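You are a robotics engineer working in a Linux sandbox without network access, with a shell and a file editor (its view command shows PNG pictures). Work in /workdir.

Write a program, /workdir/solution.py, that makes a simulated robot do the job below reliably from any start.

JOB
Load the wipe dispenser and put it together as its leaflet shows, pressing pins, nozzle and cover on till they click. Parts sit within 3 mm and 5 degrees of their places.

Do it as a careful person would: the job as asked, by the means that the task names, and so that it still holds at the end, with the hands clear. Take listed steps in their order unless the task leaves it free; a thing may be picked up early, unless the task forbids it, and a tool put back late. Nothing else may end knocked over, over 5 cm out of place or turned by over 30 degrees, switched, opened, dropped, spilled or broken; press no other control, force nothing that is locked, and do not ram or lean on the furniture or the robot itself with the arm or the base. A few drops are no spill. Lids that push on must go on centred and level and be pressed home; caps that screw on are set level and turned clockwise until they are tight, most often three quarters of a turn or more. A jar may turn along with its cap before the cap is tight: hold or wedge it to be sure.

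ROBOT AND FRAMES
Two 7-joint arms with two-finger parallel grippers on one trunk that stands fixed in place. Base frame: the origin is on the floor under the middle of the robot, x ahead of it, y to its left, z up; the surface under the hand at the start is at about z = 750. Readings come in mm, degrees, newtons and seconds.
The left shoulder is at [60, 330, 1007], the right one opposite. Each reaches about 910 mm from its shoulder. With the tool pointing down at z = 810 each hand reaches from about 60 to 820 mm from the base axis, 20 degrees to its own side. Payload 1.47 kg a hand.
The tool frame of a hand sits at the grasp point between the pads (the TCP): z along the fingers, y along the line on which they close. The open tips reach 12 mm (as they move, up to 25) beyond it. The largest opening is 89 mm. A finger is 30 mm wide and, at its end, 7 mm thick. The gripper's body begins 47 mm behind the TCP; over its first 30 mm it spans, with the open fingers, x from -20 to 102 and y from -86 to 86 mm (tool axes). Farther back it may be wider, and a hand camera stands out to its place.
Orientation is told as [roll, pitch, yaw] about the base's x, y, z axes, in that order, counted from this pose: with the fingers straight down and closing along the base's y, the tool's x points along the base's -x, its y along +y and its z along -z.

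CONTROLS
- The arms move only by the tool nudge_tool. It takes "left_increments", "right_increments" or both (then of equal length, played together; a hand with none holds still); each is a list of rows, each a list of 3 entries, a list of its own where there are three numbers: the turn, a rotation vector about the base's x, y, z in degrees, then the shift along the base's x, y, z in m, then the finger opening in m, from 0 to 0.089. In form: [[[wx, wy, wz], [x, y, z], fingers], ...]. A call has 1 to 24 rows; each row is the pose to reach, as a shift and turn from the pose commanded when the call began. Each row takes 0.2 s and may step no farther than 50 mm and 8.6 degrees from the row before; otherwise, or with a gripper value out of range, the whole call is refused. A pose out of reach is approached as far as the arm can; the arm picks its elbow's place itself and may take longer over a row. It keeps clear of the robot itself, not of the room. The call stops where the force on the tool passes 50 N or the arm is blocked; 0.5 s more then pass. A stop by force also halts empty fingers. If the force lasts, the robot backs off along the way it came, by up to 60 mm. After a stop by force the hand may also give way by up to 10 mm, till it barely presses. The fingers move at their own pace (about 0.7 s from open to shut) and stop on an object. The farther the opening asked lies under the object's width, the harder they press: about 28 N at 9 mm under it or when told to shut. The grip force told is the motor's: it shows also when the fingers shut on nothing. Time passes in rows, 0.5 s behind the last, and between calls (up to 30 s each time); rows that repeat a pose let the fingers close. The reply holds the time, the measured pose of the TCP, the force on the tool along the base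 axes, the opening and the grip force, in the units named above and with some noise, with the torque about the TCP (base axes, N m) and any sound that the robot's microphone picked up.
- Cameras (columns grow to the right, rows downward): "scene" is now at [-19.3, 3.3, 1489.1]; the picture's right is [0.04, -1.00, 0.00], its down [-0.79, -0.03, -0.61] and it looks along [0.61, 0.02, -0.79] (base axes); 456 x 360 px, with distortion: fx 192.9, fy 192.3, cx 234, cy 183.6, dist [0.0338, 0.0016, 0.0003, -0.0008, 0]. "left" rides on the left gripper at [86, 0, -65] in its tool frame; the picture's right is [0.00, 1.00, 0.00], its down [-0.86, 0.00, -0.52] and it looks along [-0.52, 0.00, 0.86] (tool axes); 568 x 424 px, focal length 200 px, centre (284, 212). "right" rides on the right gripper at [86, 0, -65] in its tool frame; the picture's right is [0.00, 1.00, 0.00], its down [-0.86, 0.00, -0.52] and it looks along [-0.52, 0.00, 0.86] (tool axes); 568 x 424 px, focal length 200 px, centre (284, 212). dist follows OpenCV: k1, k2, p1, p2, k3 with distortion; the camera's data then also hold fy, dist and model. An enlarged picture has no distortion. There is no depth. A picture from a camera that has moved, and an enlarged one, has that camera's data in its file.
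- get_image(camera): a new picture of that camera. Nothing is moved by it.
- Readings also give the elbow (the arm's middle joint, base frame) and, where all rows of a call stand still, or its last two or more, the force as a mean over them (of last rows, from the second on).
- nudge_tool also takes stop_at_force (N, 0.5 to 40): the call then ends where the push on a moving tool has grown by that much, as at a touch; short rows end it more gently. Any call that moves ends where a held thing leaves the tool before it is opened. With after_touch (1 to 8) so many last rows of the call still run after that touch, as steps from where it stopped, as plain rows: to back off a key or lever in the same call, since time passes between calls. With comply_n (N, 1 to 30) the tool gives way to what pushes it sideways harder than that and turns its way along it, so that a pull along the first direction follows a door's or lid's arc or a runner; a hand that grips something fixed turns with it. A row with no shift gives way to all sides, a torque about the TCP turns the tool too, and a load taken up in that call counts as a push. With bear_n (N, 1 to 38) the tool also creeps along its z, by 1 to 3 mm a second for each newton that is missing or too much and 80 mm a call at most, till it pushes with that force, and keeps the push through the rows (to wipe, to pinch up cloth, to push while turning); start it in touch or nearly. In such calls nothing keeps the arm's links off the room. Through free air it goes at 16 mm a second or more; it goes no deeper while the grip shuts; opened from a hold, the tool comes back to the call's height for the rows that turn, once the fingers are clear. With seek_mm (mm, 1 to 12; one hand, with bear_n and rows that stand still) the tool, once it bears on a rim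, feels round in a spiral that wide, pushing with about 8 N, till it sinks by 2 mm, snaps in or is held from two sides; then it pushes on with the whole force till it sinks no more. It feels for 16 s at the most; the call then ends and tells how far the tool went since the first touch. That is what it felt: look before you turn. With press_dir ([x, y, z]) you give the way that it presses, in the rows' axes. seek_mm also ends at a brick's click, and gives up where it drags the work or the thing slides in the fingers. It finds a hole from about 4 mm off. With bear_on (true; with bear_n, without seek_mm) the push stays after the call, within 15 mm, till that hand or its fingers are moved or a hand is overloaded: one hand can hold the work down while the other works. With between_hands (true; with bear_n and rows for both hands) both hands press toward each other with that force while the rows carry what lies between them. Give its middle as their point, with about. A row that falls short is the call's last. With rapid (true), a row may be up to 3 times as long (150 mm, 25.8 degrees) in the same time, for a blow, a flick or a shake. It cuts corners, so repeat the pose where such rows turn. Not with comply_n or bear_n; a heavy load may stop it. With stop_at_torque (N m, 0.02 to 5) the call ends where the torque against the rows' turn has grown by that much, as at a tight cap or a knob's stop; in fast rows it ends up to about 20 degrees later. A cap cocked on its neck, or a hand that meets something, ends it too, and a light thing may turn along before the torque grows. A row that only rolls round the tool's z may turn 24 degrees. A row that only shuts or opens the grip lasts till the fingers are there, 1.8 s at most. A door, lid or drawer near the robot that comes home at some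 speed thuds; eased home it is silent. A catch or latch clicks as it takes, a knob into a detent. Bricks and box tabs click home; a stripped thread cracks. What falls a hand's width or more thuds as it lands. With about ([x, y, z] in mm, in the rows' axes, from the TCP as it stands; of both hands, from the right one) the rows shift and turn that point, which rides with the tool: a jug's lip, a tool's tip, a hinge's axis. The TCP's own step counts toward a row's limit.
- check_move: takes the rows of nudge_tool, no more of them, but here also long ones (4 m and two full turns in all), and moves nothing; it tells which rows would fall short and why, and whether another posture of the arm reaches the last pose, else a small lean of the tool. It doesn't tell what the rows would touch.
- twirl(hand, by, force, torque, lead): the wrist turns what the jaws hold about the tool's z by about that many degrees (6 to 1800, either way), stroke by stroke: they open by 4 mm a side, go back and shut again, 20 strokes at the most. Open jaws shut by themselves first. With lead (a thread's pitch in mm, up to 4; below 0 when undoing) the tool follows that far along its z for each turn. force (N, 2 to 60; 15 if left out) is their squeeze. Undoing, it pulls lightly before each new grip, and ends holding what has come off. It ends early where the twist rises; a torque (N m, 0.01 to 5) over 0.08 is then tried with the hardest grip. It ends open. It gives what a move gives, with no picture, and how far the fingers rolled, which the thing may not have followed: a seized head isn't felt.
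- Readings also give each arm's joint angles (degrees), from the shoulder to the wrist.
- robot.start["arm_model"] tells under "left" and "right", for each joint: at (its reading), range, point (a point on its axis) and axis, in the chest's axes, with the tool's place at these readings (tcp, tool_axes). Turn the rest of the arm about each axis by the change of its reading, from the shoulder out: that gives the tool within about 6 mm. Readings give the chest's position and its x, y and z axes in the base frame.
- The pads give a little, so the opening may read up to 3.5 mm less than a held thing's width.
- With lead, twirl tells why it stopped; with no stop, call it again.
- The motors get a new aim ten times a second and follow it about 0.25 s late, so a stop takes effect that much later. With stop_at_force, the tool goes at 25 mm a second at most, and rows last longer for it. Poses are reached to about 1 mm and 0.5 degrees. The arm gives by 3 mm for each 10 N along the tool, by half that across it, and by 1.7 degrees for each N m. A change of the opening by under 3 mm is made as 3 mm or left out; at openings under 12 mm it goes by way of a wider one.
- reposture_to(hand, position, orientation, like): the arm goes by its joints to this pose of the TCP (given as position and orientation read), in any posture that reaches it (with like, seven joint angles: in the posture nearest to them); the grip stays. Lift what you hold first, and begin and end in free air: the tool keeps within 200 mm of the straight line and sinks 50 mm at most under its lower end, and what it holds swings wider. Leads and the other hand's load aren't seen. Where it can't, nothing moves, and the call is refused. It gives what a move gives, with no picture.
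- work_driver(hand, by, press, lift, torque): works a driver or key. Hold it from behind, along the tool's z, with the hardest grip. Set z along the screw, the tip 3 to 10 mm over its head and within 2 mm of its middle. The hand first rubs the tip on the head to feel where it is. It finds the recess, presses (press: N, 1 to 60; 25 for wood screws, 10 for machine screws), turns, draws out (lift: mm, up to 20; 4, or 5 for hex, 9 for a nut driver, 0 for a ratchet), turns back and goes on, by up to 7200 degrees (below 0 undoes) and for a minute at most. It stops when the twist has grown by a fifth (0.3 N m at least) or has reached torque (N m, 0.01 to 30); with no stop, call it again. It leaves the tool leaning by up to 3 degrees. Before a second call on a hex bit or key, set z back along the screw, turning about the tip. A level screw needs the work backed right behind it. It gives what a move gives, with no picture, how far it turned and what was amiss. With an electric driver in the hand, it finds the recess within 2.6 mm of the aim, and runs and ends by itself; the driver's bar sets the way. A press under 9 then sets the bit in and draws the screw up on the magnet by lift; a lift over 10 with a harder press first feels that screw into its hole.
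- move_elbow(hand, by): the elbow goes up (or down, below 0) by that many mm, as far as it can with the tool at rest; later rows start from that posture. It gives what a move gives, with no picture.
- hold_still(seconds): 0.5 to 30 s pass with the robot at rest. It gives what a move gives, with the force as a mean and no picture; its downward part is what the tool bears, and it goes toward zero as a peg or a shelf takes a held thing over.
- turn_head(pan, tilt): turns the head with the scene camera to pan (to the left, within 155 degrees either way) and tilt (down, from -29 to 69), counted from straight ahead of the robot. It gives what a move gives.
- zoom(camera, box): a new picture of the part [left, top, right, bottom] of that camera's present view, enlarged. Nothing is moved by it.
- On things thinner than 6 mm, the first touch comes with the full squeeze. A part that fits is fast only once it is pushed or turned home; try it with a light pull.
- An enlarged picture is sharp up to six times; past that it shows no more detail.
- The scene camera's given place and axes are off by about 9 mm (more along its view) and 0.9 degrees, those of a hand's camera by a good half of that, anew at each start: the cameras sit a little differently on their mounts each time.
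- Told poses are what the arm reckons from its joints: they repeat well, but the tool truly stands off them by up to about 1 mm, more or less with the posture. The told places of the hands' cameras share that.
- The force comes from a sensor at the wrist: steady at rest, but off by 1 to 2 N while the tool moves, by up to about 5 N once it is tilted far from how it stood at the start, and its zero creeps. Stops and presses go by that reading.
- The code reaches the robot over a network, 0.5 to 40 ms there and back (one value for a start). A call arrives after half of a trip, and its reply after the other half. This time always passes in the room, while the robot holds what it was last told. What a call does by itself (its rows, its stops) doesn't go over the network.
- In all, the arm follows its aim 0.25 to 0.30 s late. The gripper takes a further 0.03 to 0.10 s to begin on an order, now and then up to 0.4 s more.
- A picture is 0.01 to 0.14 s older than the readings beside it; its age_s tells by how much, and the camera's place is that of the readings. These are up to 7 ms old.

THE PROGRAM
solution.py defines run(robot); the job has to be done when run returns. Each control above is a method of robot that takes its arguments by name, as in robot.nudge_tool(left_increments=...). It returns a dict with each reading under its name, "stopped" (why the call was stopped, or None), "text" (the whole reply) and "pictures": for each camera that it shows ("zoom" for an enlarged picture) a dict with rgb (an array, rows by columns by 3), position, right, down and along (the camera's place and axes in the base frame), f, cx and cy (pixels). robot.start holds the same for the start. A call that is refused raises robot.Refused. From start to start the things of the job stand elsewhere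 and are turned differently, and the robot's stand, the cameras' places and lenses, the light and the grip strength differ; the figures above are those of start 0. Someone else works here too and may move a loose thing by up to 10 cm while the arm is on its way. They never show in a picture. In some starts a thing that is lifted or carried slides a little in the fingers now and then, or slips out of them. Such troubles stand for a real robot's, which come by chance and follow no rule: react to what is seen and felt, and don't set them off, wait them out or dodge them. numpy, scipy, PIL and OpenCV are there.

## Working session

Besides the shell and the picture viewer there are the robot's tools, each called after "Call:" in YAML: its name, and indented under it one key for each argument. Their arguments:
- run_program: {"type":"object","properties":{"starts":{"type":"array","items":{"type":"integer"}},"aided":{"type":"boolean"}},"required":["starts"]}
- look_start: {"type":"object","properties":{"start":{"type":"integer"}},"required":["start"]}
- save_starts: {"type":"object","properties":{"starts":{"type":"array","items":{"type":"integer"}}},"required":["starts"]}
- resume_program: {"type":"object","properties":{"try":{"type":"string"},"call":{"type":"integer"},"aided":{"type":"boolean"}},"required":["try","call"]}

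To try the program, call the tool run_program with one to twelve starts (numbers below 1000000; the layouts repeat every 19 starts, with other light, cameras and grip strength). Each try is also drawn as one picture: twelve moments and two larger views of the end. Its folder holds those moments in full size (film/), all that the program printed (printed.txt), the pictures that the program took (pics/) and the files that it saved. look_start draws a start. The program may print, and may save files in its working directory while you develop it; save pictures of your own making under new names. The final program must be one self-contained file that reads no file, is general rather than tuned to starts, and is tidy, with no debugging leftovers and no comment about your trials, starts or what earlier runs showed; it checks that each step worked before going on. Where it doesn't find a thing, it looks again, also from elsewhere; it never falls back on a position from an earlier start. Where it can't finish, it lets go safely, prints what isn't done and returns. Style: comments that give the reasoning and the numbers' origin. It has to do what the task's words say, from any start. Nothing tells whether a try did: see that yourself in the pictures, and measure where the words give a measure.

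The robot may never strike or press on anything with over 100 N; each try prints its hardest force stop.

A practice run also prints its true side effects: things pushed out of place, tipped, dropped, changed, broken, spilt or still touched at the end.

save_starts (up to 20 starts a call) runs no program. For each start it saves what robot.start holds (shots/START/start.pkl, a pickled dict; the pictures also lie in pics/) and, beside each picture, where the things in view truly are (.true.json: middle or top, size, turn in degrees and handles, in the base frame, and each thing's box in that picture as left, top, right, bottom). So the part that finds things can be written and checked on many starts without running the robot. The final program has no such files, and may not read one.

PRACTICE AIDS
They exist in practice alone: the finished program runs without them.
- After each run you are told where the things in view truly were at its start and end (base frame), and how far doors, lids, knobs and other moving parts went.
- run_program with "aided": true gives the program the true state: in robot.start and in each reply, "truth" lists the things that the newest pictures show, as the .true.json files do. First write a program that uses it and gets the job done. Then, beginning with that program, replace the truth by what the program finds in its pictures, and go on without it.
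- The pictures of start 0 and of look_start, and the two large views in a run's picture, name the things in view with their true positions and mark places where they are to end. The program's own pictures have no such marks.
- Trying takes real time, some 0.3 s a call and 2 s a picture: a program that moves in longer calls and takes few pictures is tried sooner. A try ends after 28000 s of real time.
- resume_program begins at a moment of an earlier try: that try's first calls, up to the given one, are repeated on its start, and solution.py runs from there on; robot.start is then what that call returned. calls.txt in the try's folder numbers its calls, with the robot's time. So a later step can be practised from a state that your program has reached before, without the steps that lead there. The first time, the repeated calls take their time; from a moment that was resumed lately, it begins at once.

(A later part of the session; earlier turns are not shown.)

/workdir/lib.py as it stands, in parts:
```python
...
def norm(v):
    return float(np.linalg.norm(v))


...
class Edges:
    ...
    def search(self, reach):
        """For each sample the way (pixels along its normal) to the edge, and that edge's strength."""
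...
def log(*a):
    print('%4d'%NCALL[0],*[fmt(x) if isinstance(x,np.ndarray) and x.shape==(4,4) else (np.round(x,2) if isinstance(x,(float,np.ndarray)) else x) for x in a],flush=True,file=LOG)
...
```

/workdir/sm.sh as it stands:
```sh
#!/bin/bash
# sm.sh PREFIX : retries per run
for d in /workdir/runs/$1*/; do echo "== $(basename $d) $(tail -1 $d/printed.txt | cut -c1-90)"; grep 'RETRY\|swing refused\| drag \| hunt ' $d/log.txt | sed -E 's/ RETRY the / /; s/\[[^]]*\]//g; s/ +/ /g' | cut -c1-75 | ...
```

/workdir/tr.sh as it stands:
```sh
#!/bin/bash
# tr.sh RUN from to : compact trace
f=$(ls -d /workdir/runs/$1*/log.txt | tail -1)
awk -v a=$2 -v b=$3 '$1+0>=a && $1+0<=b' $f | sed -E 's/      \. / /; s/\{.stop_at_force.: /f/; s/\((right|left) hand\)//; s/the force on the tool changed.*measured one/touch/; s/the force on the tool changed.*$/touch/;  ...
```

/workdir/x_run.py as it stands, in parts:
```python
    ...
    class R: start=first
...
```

```bash
cd /workdir; cat > t_jolt.py <<'EOF'
import glob,sys,re,numpy as np
for d in sorted(sum([glob.glob(f'runs/{p}*') for p in sys.argv[1:]],[])):
    try: L=open(d+'/log.txt').read().split('\n')
    except Exception: continue
    k=-1; first={}
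    for l in L:
        m=re.search(r'STATE (-?\d+)',l)
        if m: k=int(m[1])
        m=re.search(r'track \[(\S+) (\S+) \S+ \| \S+ \S+ (\S+)\] (\S+) (\d)',l)
        if m and float(m[4])>0.8 and (k not in first or m[5]=='2' and not first[k][1]): first[k]=(np.array([float(m[i]) for i in (1,2,3)]),m[5]=='2')
    if 12 in first:
        ks=sorted(first); print(d[5:],' '.join('%d:%s'%(b,','.join('%.1f'%v for v in first[b][0]-first[a][0])) for a,b in zip(ks,ks[1:]) if b>=7))
EOF
python3 t_jolt.py 020 021 022 023 024 025 026 029 030; ./tr.sh 030_start88 309 345 | cut -c1-200
```

```text
021_start22 7:0.1,0.5,0.2 8:0.0,-1.1,-0.1 9:1.2,1.2,0.6 10:-0.3,0.2,-0.2 11:0.2,-0.9,0.0 12:-0.3,0.2,0.1
024_start38 7:0.9,0.2,0.0 8:-0.4,0.0,0.1 9:0.0,-0.6,0.1 10:-0.1,0.0,-0.1 11:0.5,0.4,0.1 12:-0.7,0.5,-0.2
024_start39 7:-0.5,0.0,0.0 8:0.9,-0.2,-0.3 9:-0.9,0.1,0.1 10:0.4,-0.1,0.0 11:0.2,0.0,0.0 12:0.3,-0.1,0.0
024_start42 7:-0.9,0.4,-0.3 8:0.2,-0.3,0.3 9:1.1,-0.6,0.0 10:-0.8,-0.6,-0.6 11:0.8,-0.4,0.4 12:0.1,0.1,0.0
024_start44 7:-0.3,0.4,-0.2 8:1.4,1.6,0.1 9:-0.3,-1.0,0.1 10:-1.0,-0.4,-0.2 11:0.3,-0.2,-0.1 12:0.0,0.1,0.1
024_start47 7:0.8,0.7,-0.2 8:-0.1,-1.2,0.5 9:0.0,-0.1,0.2 10:-0.7,-0.3,0.0 11:0.5,0.3,0.0 12:-0.6,-0.2,0.0
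026_start45 7:0.1,-0.5,-0.1 8:0.3,-2.6,0.3 9:-0.1,0.1,0.2 10:-0.8,1.0,-0.1 11:1.1,0.1,-0.1 12:-0.9,-0.4,0.1
026_start55 8:-0.9,-0.7,0.2 9:-1.7,0.6,-0.2 10:2.1,0.9,0.1 11:0.2,-0.5,-0.7 12:-0.1,0.1,0.0
029_start59 7:0.5,0.5,-0.3 8:-0.2,0.1,0.3 9:-0.2,-0.4,-0.2 10:0.8,0.6,0.1 11:-0.6,0.1,-0.7 12:-0.3,0.3,0.5
030_start88 7:-0.4,-0.4,0.3 8:1.0,-0.3,1.2 9:-0.4,-0.6,0.0 10:-0.7,-0.6,-0.2 11:0.9,0.6,0.1 12:-0.5,-0.5,-0.3
030_start94 7:1.5,-0.4,-0.1 8:-1.4,0.5,0.2 9:-0.1,-1.1,0.0 10:0.6,1.3,0.4 11:-0.3,-0.7,-0.6 12:-0.4,-0.1,0.0
 309 r 3 [633.2 -86.1 876.8 | 0.4 -45.1 104.5] F [-2.82 0.13 -1.63] w 16.0 27.5 
 310 r 5 [634.0 -87.1 877.4 | 0.6 -45.2 104.5] F [-2.77 0.13 -1.59] w 16.0 28.0 
 310 aligned (0, 0) [-0.19 0.44 -0.15]
 311 r 6 f3} [634.3 -86.5 868.6 | 0.5 -45.3 104.5] F [-2.4 0.4 -0.7] w 16.0 28.7 stop 6 : touch
 311 lowered corner pin True 11.35 [-2.4 0.4 -0.7]
 312 r 1 f5} [634.3 -86.5 868.6 | 0.5 -45.3 104.5] F [-3.2 -0.1 0.9] w 16.0 27.6 
 312 lowered corner pin False 11.35 [-3.2 -0.1 0.9]
 313 r 1 f8} [634.4 -86.5 868.4 | 0.5 -45.4 104.6] F [-3.8 -0.3 2.5] w 16.0 27.7 
 313 lowered corner pin False 11.15 [-3.8 -0.3 2.5]
 314 r 4 [633.8 -86.7 866.4 | 0.7 -44.9 104.5] F [-3.02 0.07 -0.74] w 35.6 0.0 
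 315 r 7 [634.0 -86.5 936.6 | 0.6 -44.9 104.5] F [-2.95 0.07 -1.35] w 35.6 0.0 
 316 in case [74.3 29.1 73.0 | -0.3 -0.2 -165.0] 1.0
 317 r 3 [633.8 -86.4 940.7 | 0.7 -44.9 104.5] F [-2.84 0.06 -1.48] w 0.0 22.7 
 318 r 0 reposture [628.6 -64.6 940.5 | -0.0 -0.2 -160.1] F [0.3 0.9 0. ] w 0.0 22.4 
 319 r 3 [627.8 -65.7 904.8 | -0.0 -0.2 -160.1] F [ 0.52 0.64 -0.53] w 0.0 22.9 
 320 r 3 [628.5 -65.3 894.8 | 0.0 -0.1 -160.1] F [ 0.26 0.49 -0.13] w 0.0 22.2 
 321 r 11 f3.0} [628.4 -64.9 886.6 | -0.0 -0.2 -160.1] F [0.2 0.6 0.3] w 0.0 22.4 stop 7 : touch
 321 press 10.98 [-0.06 0.11 0.43] [0. 0.] False
 322 r 3 [628.8 -64.7 886.6 | 0.0 -0.0 -160.1] F [-0.14 0.51 2.7 ] w 0.0 21.6 
 322 press 10.98 [-0.4 0.02 2.83] [0.4 0.2] False
 323 r 3 [628.3 -65.2 886.1 | -0.1 0.3 -160.0] F [-0.36 0.7 4.98] w 0.0 22.2 
 323 press 10.48 [-0.62 0.21 5.11] [-0.1 -0.3] False
 324 r 3 [627.9 -65.1 885.7 | -0.1 0.5 -160.1] F [0.06 0.55 6.11] w 0.0 21.5 
 324 press 10.08 [-0.2 0.06 6.24] [-0.5 -0.2] False
 325 r 3 [628.1 -64.6 882.9 | 0.0 0.3 -160.1] F [-0.17 0.31 5.75] w 0.0 22.5 
 325 press 7.28 [-0.43 -0.18 5.88] [-0.3 0.3] False
 326 r 3 [628.1 -64.9 881.4 | -0.1 0.3 -160.0] F [-0.33 0.65 5.96] w 0.0 22.3 
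 326 press 5.78 [-0.59 0.16 6.09] [-0.3 0. ] False
 327 r 3 [628.3 -64.9 881.0 | -0.1 0.4 -160.0] F [-1.31 0.37 8.41] w 0.0 22.1 
 327 press 5.38 [-1.57 -0.12 8.54] [-0.1 0. ] False
 328 r 3 [628.0 -64.9 880.9 | -0.1 0.5 -160.1] F [-0.74 0.39 9.78] w 0.0 21.7 
 328 press 5.28 [-1. -0.1 9.91] [-0.4 0. ] False
 329 r 3 [628.1 -64.8 880.5 | -0.1 0.6 -160.0] F [-1.6 -0.03 12.03] w 0.0 21.6 
 329 press 4.88 [-1.86 -0.52 12.16] [-0.3 0.1] False
 330 r 3 [628.0 -65.0 880.0 | -0.1 0.8 -160.0] F [-1.24 0.41 14.28] w 0.0 21.2 
 330 press 4.38 [-1.5 -0.08 14.41] [-0.4 -0.1] False
 331 r 3 [627.7 -64.9 879.1 | -0.2 0.9 -160.0] F [-1.24 0.85 14.99] w 0.0 21.6 
 331 press 3.48 [-1.5 0.36 15.12] [-0.7 0. ] False
 332 r 3 [627.8 -64.6 879.0 | -0.1 0.9 -160.0] F [-2.1 0.36 17.28] w 0.0 21.9 
 332 press 3.38 [-2.36 -0.13 17.41] [-0.6 0.3] False
 333 r 3 [627.6 -64.6 878.9 | -0.2 1.1 -160.0] F [-1.45 1.09 19.38] w 0.0 21.9 
 333 press 3.28 [-1.71 0.6 19.51] [-0.8 0.3] False
 334 r 3 [627.6 -64.4 878.6 | -0.2 1.2 -160.0] F [-2.23 0.78 21.75] w 0.0 21.7 
 334 press 2.98 [-2.49 0.29 21.88] [-0.8 0.5] False
 335 r 3 [627.9 -64.6 874.8 | -0.2 1.2 -160.0] F [-1.15 1.66 19.35] w 0.0 21.6 heard: snap
 335 press -0.82 [-1.41 1.17 19.48] [-0.5 0.3] True
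 336 r 6 [628.0 -65.4 935.0 | -0.1 0.2 -160.0] F [-0.05 0.38 0.1 ] w 0.0 22.9 
 337 in case [75.9 30.1 61.8 | 0.0 -0.1 -0.0] 1.0
 337 STATE 8
 337 pick corner pin left [413.2 -143.4 789.9 | 0.0 53.0 177.5] 16 32 10
 338 r 0 reposture [349.4 -349.6 1040.0 | 0.2 -0.1 -60.0] F [0.2 0.8 0. ] w 0.0 22.5 
 339 r 3 [349.7 -349.5 1040.1 | 0.2 -0.1 -60.1] F [ 0.18 0.76 -0.04] w 0.0 23.0 
 340 l 0 reposture [333.1 -139.5 860.3 | 0.0 53.0 177.6] F [ 0.2 -0.1 0.6] w 0.0 22.5 
 341 l 3 [333.6 -139.6 850.4 | 0.0 53.0 177.6] F [ 0.25 -0.17 0.39] w 32.0 0.2 
 342 far [448.8 -146.6 770.0 | -177.3 90.0 0.6] 1.0
 343 l 4 [391.0 -144.4 806.4 | -0.1 53.0 177.9] F [ 0.59 -0.5 0.22] w 32.0 0.0 
 344 near [448.6 -146.7 770.2 | 179.5 90.0 -2.8] 0.93
 345 l 3 [397.4 -144.6 802.1 | -0.1 53.0 177.9] F [ 0.36 -0.23 0.31] w 32.0 0.0 
```

```bash
cd /workdir; cat > t_snap.py <<'EOF'
import glob,sys,re,numpy as np
def vec(s): return np.array([float(x) for x in s.split()])
rows=[]
for d in sorted(sum([glob.glob(f'runs/{p}*') for p in sys.argv[1:]],[])):
    try: L=open(d+'/log.txt').read().split('\n')
    except Exception: continue
    k=-1; P=[]; before=None
    for l in L:
        m=re.search(r'STATE (-?\d+)',l)
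        if m: k=int(m[1]); P=[]
        if not 7<=k<=10: continue
        m=re.search(r'  \. (l|r) \d+ .*?\[(\S+) (\S+) (\S+) \| (\S+) (\S+) (\S+)\]',l)
        if m: side=m[1]; at=np.array([float(m[2]),float(m[3])]); yaw=float(m[7])
        m=re.search(r'press (\S+) \[(.*?)\] \[(.*?)\] (\w+)',l)
        if m: P.append((float(m[1]),vec(m[2]),vec(m[3]),m[4]=='True',side,at,yaw))
        m=re.search(r'in case \[(\S+) (\S+) (\S+) .*\] (\S+)',l)
        if m:
            p=np.array([float(m[1]),float(m[2])]); o=p-np.sign(p)*(75,29); o=np.array([o[1],-o[0]])
            if not P: before=o; continue
            j=next((i for i,x in enumerate(P) if x[3]),None)
            if j and float(m[4])>0.7:
                a,b=P[j-1],P[j]; sh=np.array([60,330 if a[4]=='l' else -330]); u=(a[5]-sh); r=np.linalg.norm(u); u/=r; R=np.array([u,[-u[1],u[0]]])
                rows.append([r,a[1][2],*(R@a[1][:2]),*(R@(b[2]-a[2])),a[0]-b[0],*(R@o)])
                if np.hypot(*o)>1.2: print(d[5:],k,a[4],np.round(rows[-1],1).tolist(),before.round(1))
            P=[]
rows=np.array(rows); print(len(rows),'r Fz Fr Ft jumpr jumpt drop offr offt'); print(rows.mean(0).round(2)); print(rows.std(0).round(2)); print(np.corrcoef(rows.T)[-2:].round(2))
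EOF
python3 t_snap.py 021 022 023 024 025 026 029 030
```

```text
030_start88 7 r [626.7, 21.9, -2.1, 1.3, 0.2, -0.3, 3.8, 0.6, -1.3] [0.1 0.7]
12 r Fz Fr Ft jumpr jumpt drop offr offt
[ 5.9388e+02  1.8840e+01 -1.8200e+00 -4.0000e-02 -5.0000e-01 -9.0000e-02
  3.7400e+00 -5.0000e-02  9.0000e-02]
[51.6   4.57  0.81  2.34  0.46  0.35  0.54  0.34  0.53]
[[ 0.05  0.06 -0.37  0.06  0.39 -0.01  0.12  1.   -0.35]
 [-0.57 -0.19  0.27  0.1  -0.03  0.37 -0.39 -0.35  1.  ]]
```

```bash
cd /workdir; awk '/STATE 7/,/STATE 8/' runs/026_start45/log.txt | cut -c1-150 | sed -E 's/ q \[[^]]*\]//' | tail -42
```

```text
 280 lowered corner pin False 10.6 [-2.3 -1.   7.3]
 281      . r 4  [542.6 -78.7 868.6 | -0.1 -37.9 134.9] F [-0.01  0.38  0.41] w 35.7 0.1 
 282      . r 7  [543.0 -78.9 935.1 | -0.1 -37.9 134.9] F [-0.1   0.41  0.31] w 35.7 0.0 
 283 check [74.8 28.9 72.4 | 0.0 -0.5 -135.0] 1.0 off [-0.08  0.2  -0.16] [0.31 0.36 0.  ]
 284      . r 0 reposture [528.7 -65.1 903.3 | 0.0 0.0 -40.1] F [ 0.3 -0.1 -0.1] w 35.7 0.1 
 285      . r 3  [528.7 -65.1 903.3 | -0.0 -0.0 -40.0] F [ 0.3  -0.08 -0.1 ] w 0.0 22.8 
 286      . r 3  [529.2 -64.7 893.3 | -0.0 -0.0 -40.0] F [ 0.47  0.01 -0.13] w 0.0 23.4 
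 287      . r 11 {'stop_at_force': 3.0} [529.6 -64.0 886.0 | -0.0 -0.0 -40.0] F [0.  0.1 0.7] w 0.0 22.9 stopped in r
 287 press 11.38 [-0.47  0.09  0.83] [0. 0.] False
 288      . r 3  [529.1 -64.4 885.9 | 0.2 -0.0 -40.0] F [0.06 0.25 2.67] w 0.0 21.3 
 288 press 11.28 [-0.41  0.24  2.8 ] [-0.5 -0.4] False
 289      . r 3  [529.6 -63.8 885.8 | 0.3 -0.1 -40.0] F [-0.45  0.14  5.52] w 0.0 21.4 
 289 press 11.18 [-0.92  0.13  5.65] [0.  0.2] False
 290      . r 3  [529.1 -64.1 885.3 | 0.4 -0.2 -40.0] F [-0.36 -0.18  7.65] w 0.0 21.6 
 290 press 10.68 [-0.83 -0.19  7.78] [-0.5 -0.1] False
 291      . r 3  [528.9 -64.6 884.9 | 0.5 -0.2 -40.0] F [-0.35  0.19  8.88] w 0.0 21.8 
 291 press 10.28 [-0.82  0.18  9.01] [-0.7 -0.6] False
 292      . r 3  [529.2 -65.1 881.4 | 0.5 -0.3 -40.0] F [ 1.74 -0.01  6.68] w 0.0 22.4 
 292 press 6.78 [ 1.27 -0.02  6.81] [-0.4 -1.1] False
 293      . r 3  [529.9 -63.9 881.0 | 0.5 -0.3 -40.0] F [ 0.69 -0.67  9.04] w 0.0 22.0 
 293 press 6.38 [ 0.22 -0.68  9.17] [0.3 0.1] False
 294      . r 3  [529.9 -63.8 880.7 | 0.6 -0.3 -40.0] F [ 0.64 -0.57 11.57] w 0.0 21.8 
 294 press 6.08 [ 0.17 -0.58 11.7 ] [0.3 0.2] False
 295      . r 3  [529.7 -64.1 880.2 | 0.8 -0.4 -40.0] F [ 0.87 -0.17 13.99] w 0.0 22.3 
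 295 press 5.58 [ 0.4  -0.18 14.12] [ 0.1 -0.1] False
 296      . r 3  [529.8 -64.0 880.0 | 0.9 -0.4 -40.0] F [ 0.61 -0.23 15.68] w 0.0 21.9 
 296 press 5.38 [ 0.14 -0.24 15.81] [0.2 0. ] False
 297      . r 3  [529.8 -63.9 879.4 | 1.0 -0.5 -40.1] F [ 1.08 -0.51 17.76] w 0.0 21.3 
 297 press 4.78 [ 0.61 -0.52 17.89] [0.2 0.1] False
 298      . r 3  [529.8 -64.0 879.3 | 1.1 -0.5 -40.0] F [ 0.55 -0.1  19.53] w 0.0 22.2 
 298 press 4.68 [ 0.08 -0.11 19.66] [0.2 0. ] False
 299      . r 3  [529.5 -64.0 878.9 | 1.3 -0.6 -40.0] F [ 0.78 -0.43 21.88] w 0.0 22.1 
 299 press 4.28 [ 0.31 -0.44 22.01] [-0.1  0. ] False
 300      . r 3  [529.8 -64.0 878.3 | 1.3 -0.6 -40.0] F [ 0.26 -0.7  24.08] w 0.0 22.1 
 300 press 3.68 [-0.21 -0.71 24.21] [0.2 0. ] False
 301      . r 3  [529.6 -64.1 878.2 | 1.5 -0.7 -40.0] F [ 0.55 -0.29 25.87] w 0.0 22.1 
 301 press 3.58 [ 0.08 -0.3  26.  ] [ 0.  -0.1] False
 302      . r 3  [529.4 -64.7 874.5 | 1.5 -0.6 -40.0] F [ 1.630e+00 -1.000e-02  2.319e+01] w 0.0 22.3  heard: snap
 302 press -0.12 [ 1.160e+00 -2.000e-02  2.332e+01] [-0.2 -0.7] True
 303      . r 6  [528.1 -65.7 932.9 | 0.2 0.1 -40.1] F [ 0.12 -0.09  0.04] w 0.0 22.6 
 304 check [76.0 28.7 61.9 | -0.3 0.0 -0.0] 1.0 off [-0.29 -1.02 -0.13] [ 0.02  0.25 -0.  ]
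 304 STATE 8
```

Call:
run_program:
  starts: [89,90,91,92,76,77,79,80,82,84,85,87]

```text
start 89: the program ran to its end; ended at 1041 s after 701 calls; force stops 0; side effects: none; picture: runs/031_start89/film.png
truly, at the start (base frame, mm): moisture pad middle [710.0, 225.0, 775.0], turned -90.0 degrees; wipe refill middle [610.0, 225.0, 770.0], turned -90.0 degrees; wipe refill middle [518.0, 204.0, 770.0], turned 83.0 degrees; weight plate middle [491.0, -62.0, 769.0], turned -74.0 degrees; side window middle [605.0, 376.0, 792.0], turned 0.0 degrees; side window middle [605.0, 336.0, 792.0], turned 0.0 degrees; dispenser lid middle [711.0, -297.0, 773.0], turned 119.0 degrees; corner pin middle [470.0, 65.0, 770.0], turned -123.0 degrees; corner pin middle [529.0, -275.0, 770.0], turned -152.0 degrees; corner pin middle [481.0, -335.0, 770.0], turned 142.0 degrees; corner pin middle [551.0, -222.0, 770.0], turned -21.0 degrees; nozzle middle [541.0, 54.0, 770.0], turned 99.0 degrees; nozzle cover middle [588.0, -333.0, 775.0], turned 88.0 degrees; dispenser parts board middle [605.0, 10.0, 764.0], turned -90.0 degrees; dispenser case middle [650.0, 10.0, 798.0], turned -90.0 degrees
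truly, at the end (base frame, mm): moisture pad middle [649.0, 10.0, 779.0], turned -90.0 degrees; wipe refill middle [650.0, 10.0, 792.0], turned 90.0 degrees; wipe refill middle [650.0, 10.0, 808.0], turned 90.0 degrees; weight plate middle [650.0, 10.0, 823.0], turned -90.0 degrees; side window middle [613.0, 7.0, 804.0], turned -90.0 degrees; side window middle [686.0, 8.0, 804.0], turned 90.0 degrees; dispenser lid middle [649.0, 8.0, 839.0], turned -90.0 degrees; corner pin middle [679.0, -67.0, 838.0], turned 105.0 degrees; corner pin middle [678.0, 83.0, 837.0], turned 38.0 degrees; corner pin middle [620.0, 83.0, 837.0], turned 110.0 degrees; corner pin middle [621.0, -67.0, 837.0], turned 33.0 degrees; nozzle middle [649.0, 8.0, 851.0], turned -133.0 degrees; nozzle cover middle [649.0, 8.0, 863.0], turned -144.0 degrees
DONE

start 90: the program ran to its end; ended at 945 s after 652 calls; force stops 0; side effects: none; picture: runs/031_start90/film.png
truly, at the start (base frame, mm): moisture pad middle [560.0, 175.0, 775.0], turned -90.0 degrees; wipe refill middle [460.0, 175.0, 770.0], turned -90.0 degrees; wipe refill middle [369.0, 208.0, 770.0], turned 85.0 degrees; weight plate middle [329.0, 16.0, 769.0], turned 36.0 degrees; side window middle [455.0, 326.0, 792.0], turned 0.0 degrees; side window middle [455.0, 286.0, 792.0], turned 0.0 degrees; dispenser lid middle [522.0, -310.0, 773.0], turned 93.0 degrees; corner pin middle [395.0, -75.0, 770.0], turned 135.0 degrees; corner pin middle [274.0, -324.0, 763.0], turned 174.0 degrees; corner pin middle [409.0, -411.0, 770.0], turned 122.0 degrees; corner pin middle [463.0, -160.0, 770.0], turned -131.0 degrees; nozzle middle [335.0, -377.0, 770.0], turned 162.0 degrees; nozzle cover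 middle [411.0, -198.0, 775.0], turned -12.0 degrees; dispenser case middle [500.0, -40.0, 798.0], turned -90.0 degrees; dispenser parts board middle [455.0, -40.0, 764.0], turned -90.0 degrees; wet wipe middle [728.0, -286.0, 759.0], its own corners [[740.0, -267.0, 756.0], [775.0, -245.0, 753.0], [680.0, -333.0, 772.0], [688.0, -345.0, 750.0]], 27% lying open
truly, at the end (base frame, mm): moisture pad middle [501.0, -41.0, 779.0], turned -90.0 degrees; wipe refill middle [501.0, -41.0, 808.0], turned -90.0 degrees; wipe refill middle [500.0, -40.0, 792.0], turned 90.0 degrees; weight plate middle [500.0, -41.0, 823.0], turned 90.0 degrees; side window middle [464.0, -41.0, 804.0], turned 90.0 degrees; side window middle [537.0, -40.0, 804.0], turned -90.0 degrees; dispenser lid middle [500.0, -41.0, 839.0], turned -90.0 degrees; corner pin middle [529.0, 35.0, 838.0], turned 85.0 degrees; corner pin middle [529.0, -115.0, 838.0], turned 159.0 degrees; corner pin middle [471.0, -115.0, 838.0], turned -154.0 degrees; corner pin middle [471.0, 35.0, 838.0], turned -46.0 degrees; nozzle middle [500.0, -41.0, 851.0], turned 84.0 degrees; nozzle cover middle [500.0, -41.0, 863.0], turned 140.0 degrees; dispenser case middle [500.0, -40.0, 798.0], turned -90.0 degrees; dispenser parts board middle [455.0, -40.0, 764.0], turned -90.0 degrees
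DONE

start 91: the program ran to its end; ended at 786 s after 537 calls; force stops 0; side effects: none; picture: runs/031_start91/film.png
truly, at the start (base frame, mm): moisture pad middle [610.0, 175.0, 775.0], turned -90.0 degrees; wipe refill middle [513.0, 158.0, 770.0], turned 71.0 degrees; wipe refill middle [392.0, 183.0, 770.0], turned -95.0 degrees; weight plate middle [418.0, -10.0, 769.0], turned -24.0 degrees; side window middle [505.0, 326.0, 792.0], turned 0.0 degrees; side window middle [505.0, 286.0, 792.0], turned 0.0 degrees; dispenser lid middle [600.0, -265.0, 773.0], turned -90.0 degrees; corner pin middle [404.0, -159.0, 770.0], turned -47.0 degrees; corner pin middle [502.0, -415.0, 770.0], turned 171.0 degrees; corner pin middle [548.0, -398.0, 770.0], turned 163.0 degrees; corner pin middle [533.0, -166.0, 770.0], turned 50.0 degrees; nozzle middle [453.0, -214.0, 770.0], turned 122.0 degrees; nozzle cover middle [372.0, -357.0, 775.0], turned 123.0 degrees; dispenser case middle [550.0, -40.0, 798.0], turned -90.0 degrees; dispenser parts board middle [505.0, -40.0, 764.0], turned -90.0 degrees
truly, at the end (base frame, mm): moisture pad middle [553.0, -41.0, 779.0], turned 91.0 degrees; wipe refill middle [551.0, -41.0, 792.0], turned -90.0 degrees; wipe refill middle [552.0, -42.0, 808.0], turned 90.0 degrees; weight plate middle [552.0, -42.0, 823.0], turned -90.0 degrees; side window middle [588.0, -38.0, 804.0], turned -89.0 degrees; side window middle [515.0, -39.0, 804.0], turned -89.0 degrees; dispenser lid middle [551.0, -39.0, 839.0], turned 91.0 degrees; corner pin middle [582.0, -113.0, 838.0], turned -72.0 degrees; corner pin middle [579.0, 37.0, 838.0], turned 87.0 degrees; corner pin middle [524.0, -114.0, 838.0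], turned -89.0 degrees; corner pin middle [521.0, 36.0, 838.0], turned 4.0 degrees; nozzle middle [551.0, -39.0, 851.0], turned 69.0 degrees; nozzle cover middle [551.0, -39.0, 863.0], turned 38.0 degrees; dispenser case middle [551.0, -39.0, 798.0], turned -89.0 degrees; dispenser parts board middle [505.0, -40.0, 764.0], turned -90.0 degrees
DONE

start 92: the program ran to its end; ended at 798 s after 544 calls; force stops 0; side effects: none; picture: runs/031_start92/film.png
truly, at the start (base frame, mm): moisture pad middle [510.0, 275.0, 775.0], turned -90.0 degrees; wipe refill middle [410.0, 248.0, 770.0], turned 114.0 degrees; wipe refill middle [277.0, 350.0, 770.0], turned 52.0 degrees; weight plate middle [269.0, 70.0, 769.0], turned -71.0 degrees; side window middle [405.0, 426.0, 792.0], turned 0.0 degrees; side window middle [405.0, 386.0, 792.0], turned 0.0 degrees; dispenser lid middle [505.0, -248.0, 773.0], turned 127.0 degrees; corner pin middle [342.0, 147.0, 770.0], turned 141.0 degrees; corner pin middle [249.0, -59.0, 770.0], turned 107.0 degrees; corner pin middle [396.0, -274.0, 770.0], turned -23.0 degrees; corner pin middle [430.0, -51.0, 770.0], turned -120.0 degrees; nozzle middle [330.0, -79.0, 770.0], turned -113.0 degrees; nozzle cover middle [280.0, -154.0, 775.0], turned 114.0 degrees; dispenser case middle [450.0, 60.0, 798.0], turned -90.0 degrees; dispenser parts board middle [405.0, 60.0, 764.0], turned -90.0 degrees; dispenser leaflet middle [671.0, 100.0, 883.0], turned -90.0 degrees
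truly, at the end (base frame, mm): moisture pad middle [451.0, 60.0, 779.0], turned -90.0 degrees; wipe refill middle [451.0, 60.0, 792.0], turned -90.0 degrees; wipe refill middle [451.0, 60.0, 808.0], turned -90.0 degrees; weight plate middle [451.0, 60.0, 823.0], turned 90.0 degrees; side window middle [414.0, 60.0, 804.0], turned 90.0 degrees; side window middle [487.0, 60.0, 804.0], turned -90.0 degrees; dispenser lid middle [450.0, 61.0, 839.0], turned 90.0 degrees; corner pin middle [421.0, -15.0, 838.0], turned -77.0 degrees; corner pin middle [479.0, -15.0, 838.0], turned -57.0 degrees; corner pin middle [479.0, 135.0, 838.0], turned -7.0 degrees; corner pin middle [421.0, 135.0, 838.0], turned 27.0 degrees; nozzle middle [450.0, 61.0, 851.0], turned 24.0 degrees; nozzle cover middle [450.0, 61.0, 863.0], turned 46.0 degrees; dispenser case middle [450.0, 60.0, 798.0], turned -90.0 degrees; dispenser parts board middle [405.0, 60.0, 764.0], turned -90.0 degrees
truly, parts that move: navy bottle lid turns from 0 (shut) to 150 (open) degrees: -0 at the start, -0 to -0 on the way, -0 at the end
DONE

start 76: the program ran to its end; ended at 766 s after 536 calls; force stops 0; side effects: none; picture: runs/031_start76/film.png
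truly, at the start (base frame, mm): moisture pad middle [660.0, 225.0, 775.0], turned -90.0 degrees; wipe refill middle [567.0, 189.0, 770.0], turned 68.0 degrees; wipe refill middle [461.0, 248.0, 770.0], turned 91.0 degrees; weight plate middle [447.0, 62.0, 769.0], turned -80.0 degrees; side window middle [555.0, 376.0, 792.0], turned 0.0 degrees; side window middle [555.0, 336.0, 792.0], turned 0.0 degrees; dispenser lid middle [665.0, -280.0, 773.0], turned 127.0 degrees; corner pin middle [585.0, -122.0, 770.0], turned 21.0 degrees; corner pin middle [492.0, -208.0, 770.0], turned -105.0 degrees; corner pin middle [460.0, -155.0, 770.0], turned 113.0 degrees; corner pin middle [485.0, -95.0, 770.0], turned 27.0 degrees; nozzle middle [398.0, -121.0, 770.0], turned 172.0 degrees; nozzle cover middle [488.0, -286.0, 775.0], turned -179.0 degrees; dispenser case middle [600.0, 10.0, 798.0], turned -90.0 degrees; dispenser parts board middle [555.0, 10.0, 764.0], turned -90.0 degrees
truly, at the end (base frame, mm): moisture pad middle [601.0, 9.0, 779.0], turned -90.0 degrees; wipe refill middle [601.0, 10.0, 792.0], turned -90.0 degrees; wipe refill middle [601.0, 10.0, 808.0], turned 90.0 degrees; weight plate middle [601.0, 10.0, 823.0], turned 90.0 degrees; side window middle [564.0, 10.0, 804.0], turned -90.0 degrees; side window middle [637.0, 10.0, 804.0], turned 90.0 degrees; dispenser lid middle [600.0, 9.0, 839.0], turned -90.0 degrees; corner pin middle [571.0, 85.0, 838.0], turned 73.0 degrees; corner pin middle [629.0, 85.0, 837.0], turned 74.0 degrees; corner pin middle [629.0, -65.0, 838.0], turned -65.0 degrees; corner pin middle [571.0, -65.0, 838.0], turned -165.0 degrees; nozzle middle [600.0, 9.0, 851.0], turned 118.0 degrees; nozzle cover middle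 [600.0, 9.0, 863.0], turned -5.0 degrees
truly, parts that move: navy bottle lid turns from 0 (shut) to 150 (open) degrees: -0 at the start, -0 to -0 on the way, -0 at the end
DONE

start 77: the program ran to its end; ended at 763 s after 541 calls; force stops 0; side effects: none; picture: runs/031_start77/film.png
truly, at the start (base frame, mm): moisture pad middle [660.0, 175.0, 775.0], turned -90.0 degrees; wipe refill middle [433.0, 149.0, 770.0], turned -85.0 degrees; wipe refill middle [450.0, 293.0, 770.0], turned 0.0 degrees; weight plate middle [477.0, -46.0, 769.0], turned -122.0 degrees; side window middle [555.0, 326.0, 792.0], turned 0.0 degrees; side window middle [555.0, 286.0, 792.0], turned 0.0 degrees; dispenser lid middle [671.0, -336.0, 773.0], turned -123.0 degrees; corner pin middle [460.0, 63.0, 770.0], turned 73.0 degrees; corner pin middle [442.0, -269.0, 770.0], turned -80.0 degrees; corner pin middle [583.0, -172.0, 770.0], turned 43.0 degrees; corner pin middle [506.0, -424.0, 770.0], turned -115.0 degrees; nozzle middle [403.0, -188.0, 770.0], turned -16.0 degrees; nozzle cover middle [426.0, -391.0, 775.0], turned 32.0 degrees; dispenser case middle [600.0, -40.0, 798.0], turned -90.0 degrees; dispenser parts board middle [555.0, -40.0, 764.0], turned -90.0 degrees
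truly, at the end (base frame, mm): moisture pad middle [600.0, -40.0, 779.0], turned -90.0 degrees; wipe refill middle [600.0, -40.0, 792.0], turned -90.0 degrees; wipe refill middle [601.0, -40.0, 808.0], turned -90.0 degrees; weight plate middle [600.0, -40.0, 823.0], turned -90.0 degrees; side window middle [637.0, -40.0, 804.0], turned 90.0 degrees; side window middle [564.0, -40.0, 804.0], turned -90.0 degrees; dispenser lid middle [600.0, -40.0, 839.0], turned -90.0 degrees; corner pin middle [629.0, 35.0, 837.0], turned 61.0 degrees; corner pin middle [571.0, -115.0, 838.0], turned -70.0 degrees; corner pin middle [571.0, 35.0, 837.0], turned 125.0 degrees; corner pin middle [629.0, -115.0, 838.0], turned -66.0 degrees; nozzle middle [600.0, -40.0, 851.0], turned -128.0 degrees; nozzle cover middle [600.0, -40.0, 863.0], turned 39.0 degrees
truly, parts that move: navy bottle lid turns from 0 (shut) to 150 (open) degrees: -0 at the start, -0 to -0 on the way, -0 at the end
DONE

start 79: the program ran to its end; ended at 792 s after 539 calls; force stops 0; side effects: none; picture: runs/031_start79/film.png
truly, at the start (base frame, mm): moisture pad middle [560.0, 175.0, 775.0], turned -90.0 degrees; wipe refill middle [335.0, 313.0, 770.0], turned 40.0 degrees; wipe refill middle [345.0, 130.0, 770.0], turned -14.0 degrees; weight plate middle [344.0, -142.0, 769.0], turned 24.0 degrees; side window middle [455.0, 326.0, 792.0], turned 0.0 degrees; side window middle [455.0, 286.0, 792.0], turned 0.0 degrees; dispenser lid middle [525.0, -242.0, 773.0], turned -95.0 degrees; corner pin middle [345.0, -27.0, 770.0], turned 129.0 degrees; corner pin middle [295.0, -355.0, 770.0], turned 85.0 degrees; corner pin middle [387.0, -233.0, 770.0], turned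 117.0 degrees; corner pin middle [468.0, -408.0, 770.0], turned 119.0 degrees; nozzle middle [321.0, -253.0, 770.0], turned 146.0 degrees; nozzle cover middle [408.0, -405.0, 775.0], turned -128.0 degrees; dispenser case middle [500.0, -40.0, 798.0], turned -90.0 degrees; dispenser parts board middle [455.0, -40.0, 764.0], turned -90.0 degrees; dispenser leaflet middle [721.0, 0.0, 883.0], turned -90.0 degrees
truly, at the end (base frame, mm): moisture pad middle [501.0, -40.0, 779.0], turned 90.0 degrees; wipe refill middle [501.0, -39.0, 792.0], turned 90.0 degrees; wipe refill middle [500.0, -39.0, 808.0], turned 90.0 degrees; weight plate middle [501.0, -40.0, 823.0], turned -90.0 degrees; side window middle [537.0, -40.0, 804.0], turned 90.0 degrees; side window middle [464.0, -40.0, 804.0], turned -90.0 degrees; dispenser lid middle [500.0, -40.0, 839.0], turned -90.0 degrees; corner pin middle [471.0, 35.0, 838.0], turned 69.0 degrees; corner pin middle [529.0, -115.0, 838.0], turned -130.0 degrees; corner pin middle [471.0, -115.0, 837.0], turned -60.0 degrees; corner pin middle [529.0, 35.0, 838.0], turned 60.0 degrees; nozzle middle [500.0, -40.0, 851.0], turned 161.0 degrees; nozzle cover middle [500.0, -40.0, 863.0], turned 155.0 degrees; dispenser case middle [500.0, -40.0, 798.0], turned -90.0 degrees; dispenser parts board middle [455.0, -40.0, 764.0], turned -90.0 degrees
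DONE

start 80: the program ran to its end; ended at 751 s after 520 calls; force stops 0; side effects: none; picture: runs/031_start80/film.png
truly, at the start (base frame, mm): moisture pad middle [560.0, 175.0, 775.0], turned -90.0 degrees; wipe refill middle [474.0, 134.0, 770.0], turned -93.0 degrees; wipe refill middle [373.0, 164.0, 770.0], turned 89.0 degrees; weight plate middle [354.0, -94.0, 769.0], turned 113.0 degrees; side window middle [455.0, 326.0, 792.0], turned 0.0 degrees; side window middle [455.0, 286.0, 792.0], turned 0.0 degrees; dispenser lid middle [550.0, -265.0, 773.0], turned -90.0 degrees; corner pin middle [307.0, -229.0, 770.0], turned 120.0 degrees; corner pin middle [505.0, -376.0, 770.0], turned 54.0 degrees; corner pin middle [483.0, -153.0, 770.0], turned 30.0 degrees; corner pin middle [355.0, -347.0, 770.0], turned -121.0 degrees; nozzle middle [317.0, -292.0, 770.0], turned 34.0 degrees; nozzle cover middle [331.0, -407.0, 775.0], turned 132.0 degrees; dispenser case middle [500.0, -40.0, 798.0], turned -90.0 degrees; dispenser parts board middle [455.0, -40.0, 764.0], turned -90.0 degrees; dispenser leaflet middle [721.0, 0.0, 883.0], turned -90.0 degrees
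truly, at the end (base frame, mm): moisture pad middle [501.0, -41.0, 779.0], turned 90.0 degrees; wipe refill middle [501.0, -40.0, 792.0], turned 90.0 degrees; wipe refill middle [501.0, -41.0, 808.0], turned 90.0 degrees; weight plate middle [501.0, -40.0, 823.0], turned 90.0 degrees; side window middle [537.0, -41.0, 804.0], turned 90.0 degrees; side window middle [464.0, -41.0, 804.0], turned -90.0 degrees; dispenser lid middle [501.0, -40.0, 839.0], turned -90.0 degrees; corner pin middle [471.0, -115.0, 838.0], turned -81.0 degrees; corner pin middle [472.0, 35.0, 837.0], turned 94.0 degrees; corner pin middle [530.0, 35.0, 837.0], turned 44.0 degrees; corner pin middle [529.0, -115.0, 837.0], turned 73.0 degrees; nozzle middle [501.0, -40.0, 851.0], turned 38.0 degrees; nozzle cover middle [501.0, -40.0, 863.0], turned 47.0 degrees; dispenser case middle [500.0, -40.0, 798.0], turned -90.0 degrees; dispenser parts board middle [455.0, -40.0, 764.0], turned -90.0 degrees
DONE

start 82: the program ran to its end; ended at 801 s after 501 calls; force stops 1, the hardest at 50 N; side effects: none; picture: runs/031_start82/film.png
truly, at the start (base frame, mm): moisture pad middle [660.0, 175.0, 775.0], turned -90.0 degrees; wipe refill middle [560.0, 175.0, 770.0], turned -90.0 degrees; wipe refill middle [451.0, 75.0, 770.0], turned -158.0 degrees; weight plate middle [437.0, -77.0, 769.0], turned -153.0 degrees; side window middle [555.0, 326.0, 792.0], turned 0.0 degrees; side window middle [555.0, 286.0, 792.0], turned 0.0 degrees; dispenser lid middle [649.0, -365.0, 773.0], turned 178.0 degrees; corner pin middle [600.0, 88.0, 770.0], turned -54.0 degrees; corner pin middle [504.0, -196.0, 770.0], turned 148.0 degrees; corner pin middle [437.0,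 -239.0, 770.0], turned -33.0 degrees; corner pin middle [523.0, -372.0, 770.0], turned 94.0 degrees; nozzle middle [405.0, -186.0, 770.0], turned -147.0 degrees; nozzle cover middle [451.0, -357.0, 775.0], turned 82.0 degrees; dispenser case middle [600.0, -40.0, 798.0], turned -90.0 degrees; dispenser parts board middle [555.0, -40.0, 764.0], turned -90.0 degrees
truly, at the end (base frame, mm): moisture pad middle [601.0, -41.0, 779.0], turned 90.0 degrees; wipe refill middle [601.0, -40.0, 792.0], turned 90.0 degrees; wipe refill middle [600.0, -39.0, 808.0], turned 90.0 degrees; weight plate middle [600.0, -40.0, 823.0], turned -90.0 degrees; side window middle [637.0, -40.0, 804.0], turned -90.0 degrees; side window middle [564.0, -40.0, 804.0], turned 90.0 degrees; dispenser lid middle [601.0, -40.0, 839.0], turned -90.0 degrees; corner pin middle [629.0, 35.0, 838.0], turned 80.0 degrees; corner pin middle [467.0, -242.0, 769.0], turned -96.0 degrees; corner pin middle [629.0, -115.0, 837.0], turned -81.0 degrees; corner pin middle [571.0, -115.0, 838.0], turned -154.0 degrees; nozzle middle [405.0, -186.0, 770.0], turned -147.0 degrees; nozzle cover middle [451.0, -357.0, 775.0], turned 82.0 degrees; dispenser parts board middle [555.0, -40.0, 764.0], turned -90.0 degrees; dispenser case middle [600.0, -40.0, 798.0], turned -90.0 degrees; dispenser leaflet middle [821.0, 0.0, 883.0], turned -90.0 degrees
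truly, parts that move: navy bottle lid turns from 0 (shut) to 150 (open) degrees: -0 at the start, -0 to -0 on the way, -0 at the end
FAILED at 10 Retry('no grasp on the corner pin holds good at a close look')

start 84: the program ran to its end; ended at 793 s after 568 calls; force stops 0; side effects: none; picture: runs/031_start84/film.png
truly, at the start (base frame, mm): moisture pad middle [560.0, 175.0, 775.0], turned -90.0 degrees; wipe refill middle [460.0, 175.0, 770.0], turned -90.0 degrees; wipe refill middle [324.0, 265.0, 770.0], turned 68.0 degrees; weight plate middle [291.0, -109.0, 768.0], turned 88.0 degrees; side window middle [455.0, 326.0, 792.0], turned 0.0 degrees; side window middle [455.0, 286.0, 792.0], turned 0.0 degrees; dispenser lid middle [550.0, -265.0, 773.0], turned -90.0 degrees; corner pin middle [423.0, 4.0, 770.0], turned -59.0 degrees; corner pin middle [418.0, -235.0, 770.0], turned -144.0 degrees; corner pin middle [402.0, -307.0, 770.0], turned -47.0 degrees; corner pin middle [348.0, -183.0, 770.0], turned -114.0 degrees; nozzle middle [403.0, -144.0, 770.0], turned 114.0 degrees; nozzle cover middle [473.0, -402.0, 775.0], turned -66.0 degrees; dispenser case middle [500.0, -40.0, 798.0], turned -90.0 degrees; dispenser parts board middle [455.0, -40.0, 764.0], turned -90.0 degrees; wet wipe middle [728.0, -286.0, 759.0], its own corners [[740.0, -267.0, 756.0], [775.0, -245.0, 753.0], [680.0, -333.0, 772.0], [688.0, -345.0, 750.0]], 27% lying open
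truly, at the end (base frame, mm): moisture pad middle [501.0, -40.0, 779.0], turned -90.0 degrees; wipe refill middle [500.0, -40.0, 792.0], turned -90.0 degrees; wipe refill middle [500.0, -40.0, 808.0], turned 90.0 degrees; weight plate middle [501.0, -41.0, 823.0], turned 90.0 degrees; side window middle [537.0, -41.0, 804.0], turned -90.0 degrees; side window middle [464.0, -40.0, 804.0], turned -90.0 degrees; dispenser lid middle [500.0, -40.0, 839.0], turned -90.0 degrees; corner pin middle [529.0, -115.0, 838.0], turned 49.0 degrees; corner pin middle [471.0, 35.0, 837.0], turned 80.0 degrees; corner pin middle [529.0, 35.0, 838.0], turned 55.0 degrees; corner pin middle [471.0, -115.0, 837.0], turned 56.0 degrees; nozzle middle [500.0, -40.0, 851.0], turned 115.0 degrees; nozzle cover middle [500.0, -40.0, 863.0], turned 39.0 degrees; dispenser case middle [500.0, -40.0, 798.0], turned -90.0 degrees; dispenser parts board middle [455.0, -40.0, 764.0], turned -90.0 degrees
DONE

start 85: the program ran to its end; ended at 828 s after 555 calls; force stops 0; side effects: none; picture: runs/031_start85/film.png
truly, at the start (base frame, mm): moisture pad middle [510.0, 225.0, 775.0], turned -90.0 degrees; wipe refill middle [410.0, 225.0, 770.0], turned -90.0 degrees; wipe refill middle [287.0, 232.0, 770.0], turned 59.0 degrees; weight plate middle [336.0, 11.0, 769.0], turned -113.0 degrees; side window middle [405.0, 376.0, 792.0], turned 0.0 degrees; side window middle [405.0, 336.0, 792.0], turned 0.0 degrees; dispenser lid middle [500.0, -215.0, 773.0], turned -90.0 degrees; corner pin middle [296.0, -316.0, 770.0], turned -157.0 degrees; corner pin middle [364.0, -107.0, 770.0], turned -61.0 degrees; corner pin middle [430.0, -157.0, 770.0], turned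 -87.0 degrees; corner pin middle [384.0, -369.0, 770.0], turned -145.0 degrees; nozzle middle [232.0, -261.0, 764.0], turned 139.0 degrees; nozzle cover middle [236.0, -133.0, 772.0], turned 101.0 degrees; dispenser case middle [450.0, 10.0, 798.0], turned -90.0 degrees; dispenser parts board middle [405.0, 10.0, 764.0], turned -90.0 degrees; dispenser leaflet middle [671.0, 50.0, 883.0], turned -90.0 degrees
truly, at the end (base frame, mm): moisture pad middle [451.0, 10.0, 779.0], turned -90.0 degrees; wipe refill middle [451.0, 11.0, 792.0], turned 90.0 degrees; wipe refill middle [451.0, 10.0, 808.0], turned 90.0 degrees; weight plate middle [452.0, 11.0, 823.0], turned -90.0 degrees; side window middle [414.0, 10.0, 804.0], turned 90.0 degrees; side window middle [487.0, 10.0, 804.0], turned -90.0 degrees; dispenser lid middle [450.0, 10.0, 839.0], turned 90.0 degrees; corner pin middle [421.0, 85.0, 838.0], turned 86.0 degrees; corner pin middle [479.0, 85.0, 837.0], turned 60.0 degrees; corner pin middle [479.0, -65.0, 838.0], turned 56.0 degrees; corner pin middle [421.0, -65.0, 838.0], turned 89.0 degrees; nozzle middle [450.0, 10.0, 851.0], turned 142.0 degrees; nozzle cover middle [450.0, 10.0, 863.0], turned -2.0 degrees; dispenser case middle [450.0, 10.0, 798.0], turned -90.0 degrees; wet wipe middle [678.0, -236.0, 759.0], its own corners [[690.0, -217.0, 756.0], [725.0, -195.0, 753.0], [630.0, -283.0, 772.0], [638.0, -295.0, 750.0]], 27% lying open; dispenser parts board middle [405.0, 10.0, 764.0], turned -90.0 degrees
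DONE

start 87: the program ran to its end; ended at 740 s after 508 calls; force stops 0; side effects: none; picture: runs/031_start87/film.png
truly, at the start (base frame, mm): moisture pad middle [660.0, 275.0, 775.0], turned -90.0 degrees; wipe refill middle [442.0, 389.0, 770.0], turned -124.0 degrees; wipe refill middle [473.0, 237.0, 770.0], turned 77.0 degrees; weight plate middle [435.0, -33.0, 769.0], turned -18.0 degrees; side window middle [555.0, 426.0, 792.0], turned 0.0 degrees; side window middle [555.0, 386.0, 792.0], turned 0.0 degrees; dispenser lid middle [672.0, -249.0, 773.0], turned -129.0 degrees; corner pin middle [505.0, 61.0, 770.0], turned -73.0 degrees; corner pin middle [531.0, -56.0, 770.0], turned -81.0 degrees; corner pin middle [448.0, 39.0, 770.0], turned -59.0 degrees; corner pin middle [452.0, -302.0, 770.0], turned -166.0 degrees; nozzle middle [610.0, -118.0, 770.0], turned 27.0 degrees; nozzle cover middle [387.0, -287.0, 773.0], turned 77.0 degrees; dispenser case middle [600.0, 60.0, 798.0], turned -90.0 degrees; dispenser parts board middle [555.0, 60.0, 764.0], turned -90.0 degrees; dispenser leaflet middle [821.0, 100.0, 883.0], turned -90.0 degrees
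truly, at the end (base frame, mm): moisture pad middle [600.0, 59.0, 779.0], turned 90.0 degrees; wipe refill middle [600.0, 59.0, 808.0], turned 90.0 degrees; wipe refill middle [600.0, 59.0, 792.0], turned 90.0 degrees; weight plate middle [600.0, 60.0, 823.0], turned 90.0 degrees; side window middle [564.0, 60.0, 804.0], turned 90.0 degrees; side window middle [637.0, 60.0, 804.0], turned 91.0 degrees; dispenser lid middle [600.0, 60.0, 839.0], turned 90.0 degrees; corner pin middle [571.0, 135.0, 837.0], turned 68.0 degrees; corner pin middle [571.0, -15.0, 838.0], turned 49.0 degrees; corner pin middle [629.0, 135.0, 837.0], turned 97.0 degrees; corner pin middle [629.0, -15.0, 837.0], turned -101.0 degrees; nozzle middle [600.0, 60.0, 851.0], turned -125.0 degrees; nozzle cover middle [600.0, 60.0, 863.0], turned -43.0 degrees
truly, parts that move: navy bottle lid turns from 0 (shut) to 150 (open) degrees: -0 at the start, -0 to -0 on the way, -0 at the end
DONE
```

```bash
cd /workdir; ./sm.sh 031; python3 t_snap.py 030 031; python3 t_jolt.py 031
```

```text
== 031_start76 DONE
 443 nozzle is not where it was; 458 nozzle slipped out of the fingers;
== 031_start77 DONE
 159 side window slipped out of the fingers; 269 corner pin does not sit right;
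== 031_start79 DONE
 59 drag corner pin ; 67 corner pin lies where the fingers do not fit; 84 hunt corner pin 0.99 3;
== 031_start80 DONE
 88 wipe refill is not where it was; 347 RETRY no free way for the left arm; 349 left arm fell short by 54 mm;
== 031_start82 FAILED at 10 Retry('no grasp on the corner pin holds good at a close look')
 431 RETRY no grasp on the corner pin holds good at a close look; 441 RETRY no grasp on the corner pin holds good at a close look; 451 RETRY no grasp on the corner pin holds good at a close look; 461 RETRY no grasp on the corner pin holds good at a close look; 471 RETRY no grasp on the corner pin holds good at a close look; 481 RETRY no grasp on the corner pin holds good at a close look; 491 RETRY no grasp on the corner pin holds good at a close look; 501 RETRY no grasp on the corner pin holds good at a close look;
== 031_start84 DONE

== 031_start85 DONE

== 031_start87 DONE

== 031_start89 DONE
 273 swing refused ; 427 corner pin does not sit right; 436 RETRY no free way for the left arm; 487 corner pin is not where it was; 518 swing refused ;
== 031_start90 DONE
 96 wipe refill is not where it was; 179 side window slipped out of the fingers; 259 side window slipped out of the fingers; 274 hunt side window 0.99 3; 285 swing refused ; 538 swing refused ;
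== 031_start91 DONE

== 031_start92 DONE

030_start88 7 r [626.7, 21.9, -2.1, 1.3, 0.2, -0.3, 3.8, 0.6, -1.3] [0.1 0.7]
031_start80 7 l [646.6, 19.2, -0.7, -0.1, -0.4, -0.3, 4.1, -1.1, 0.6] [-0.6  0.5]
031_start80 10 r [549.7, 17.0, -1.7, -0.6, -0.5, 0.2, 3.9, -0.3, 1.3] [-0.6  0.3]
031_start89 9 l [664.9, 22.6, -1.6, 0.4, -0.1, -0.4, 4.1, 1.5, -0.6] [ 0.6 -0.2]
031_start90 9 l [555.3, 18.0, -1.4, 0.5, -0.7, -0.1, 3.8, -0.1, 1.4] [-0.1 -0.2]
031_start91 10 l [546.4, 21.4, -1.1, -3.0, -0.3, -0.6, 4.2, -0.6, 1.4] [0.4 0.6]
55 r Fz Fr Ft jumpr jumpt drop offr offt
[ 5.7812e+02  1.8750e+01 -1.6200e+00 -4.4000e-01 -4.8000e-01 -1.4000e-01
  3.8500e+00 -1.2000e-01  4.0000e-02]
[65.95  4.34  1.01  2.05  0.41  0.33  0.32  0.46  0.55]
[[-0.02 -0.04 -0.13  0.2   0.06  0.05  0.03  1.   -0.13]
 [-0.15 -0.04 -0.04  0.1  -0.09  0.09  0.09 -0.13  1.  ]]
031_start76 7:0.2,1.0,0.1 8:0.3,-1.5,-0.3 9:-0.2,-0.2,-0.2 10:-0.1,0.0,0.0 11:0.5,0.9,0.6 12:-0.3,-0.2,0.0
031_start77 7:-0.2,0.5,-0.1 8:0.3,-0.4,0.1 9:0.4,0.4,0.4 10:1.0,-0.4,-0.3 11:-1.0,0.6,-0.3 12:0.2,-0.1,0.0
031_start79 7:0.0,0.5,0.1 8:0.2,-0.7,-0.1 9:0.2,1.0,0.6 10:0.1,0.5,-0.1 11:0.1,-1.3,-0.5 12:-0.7,-0.3,0.1
031_start80 7:0.8,-0.7,-0.2 8:-0.8,0.4,-0.1 9:1.1,0.2,0.1 10:0.0,-0.5,0.0 11:-0.2,0.6,0.0 12:-0.3,-0.2,0.0
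031_start84 7:-0.5,0.4,1.6 8:0.0,0.3,0.0 9:0.5,0.0,0.0 10:0.1,-0.2,0.0 11:0.0,0.0,0.0 12:0.0,-0.7,-1.7
031_start85 7:-0.3,0.3,0.5 8:0.2,0.3,0.0 9:-0.3,-0.5,0.1 10:0.5,0.7,0.0 11:-0.1,-0.1,0.1 12:0.0,-0.3,-0.4
031_start87 7:0.4,0.7,-0.2 8:-0.5,0.7,0.0 9:-0.2,-1.3,0.2 10:0.4,0.5,0.1 11:-0.1,-0.2,0.0 12:0.4,-0.2,-0.1
031_start89 7:0.4,-0.5,0.2 8:-0.6,-1.5,0.0 9:-0.4,0.6,0.1 10:0.5,-0.3,-0.1 11:0.3,-0.2,-0.1 12:-0.6,0.3,0.2
031_start90 7:0.1,0.1,0.2 8:0.8,0.0,-0.1 9:-1.1,-1.3,0.1 10:0.6,0.7,-0.2 11:0.2,0.1,0.0 12:-0.4,0.1,0.0
031_start91 7:0.9,-1.1,0.3 8:-0.8,0.1,0.1 9:1.1,1.3,0.4 10:0.1,0.2,0.1 11:0.6,0.8,0.2 12:-0.6,-0.7,0.0
031_start92 7:-0.2,0.7,-0.4 8:-0.5,-1.2,0.2 9:0.1,0.1,0.1 10:0.1,0.5,0.1 11:0.0,0.1,-0.1 12:1.0,0.1,0.0
```

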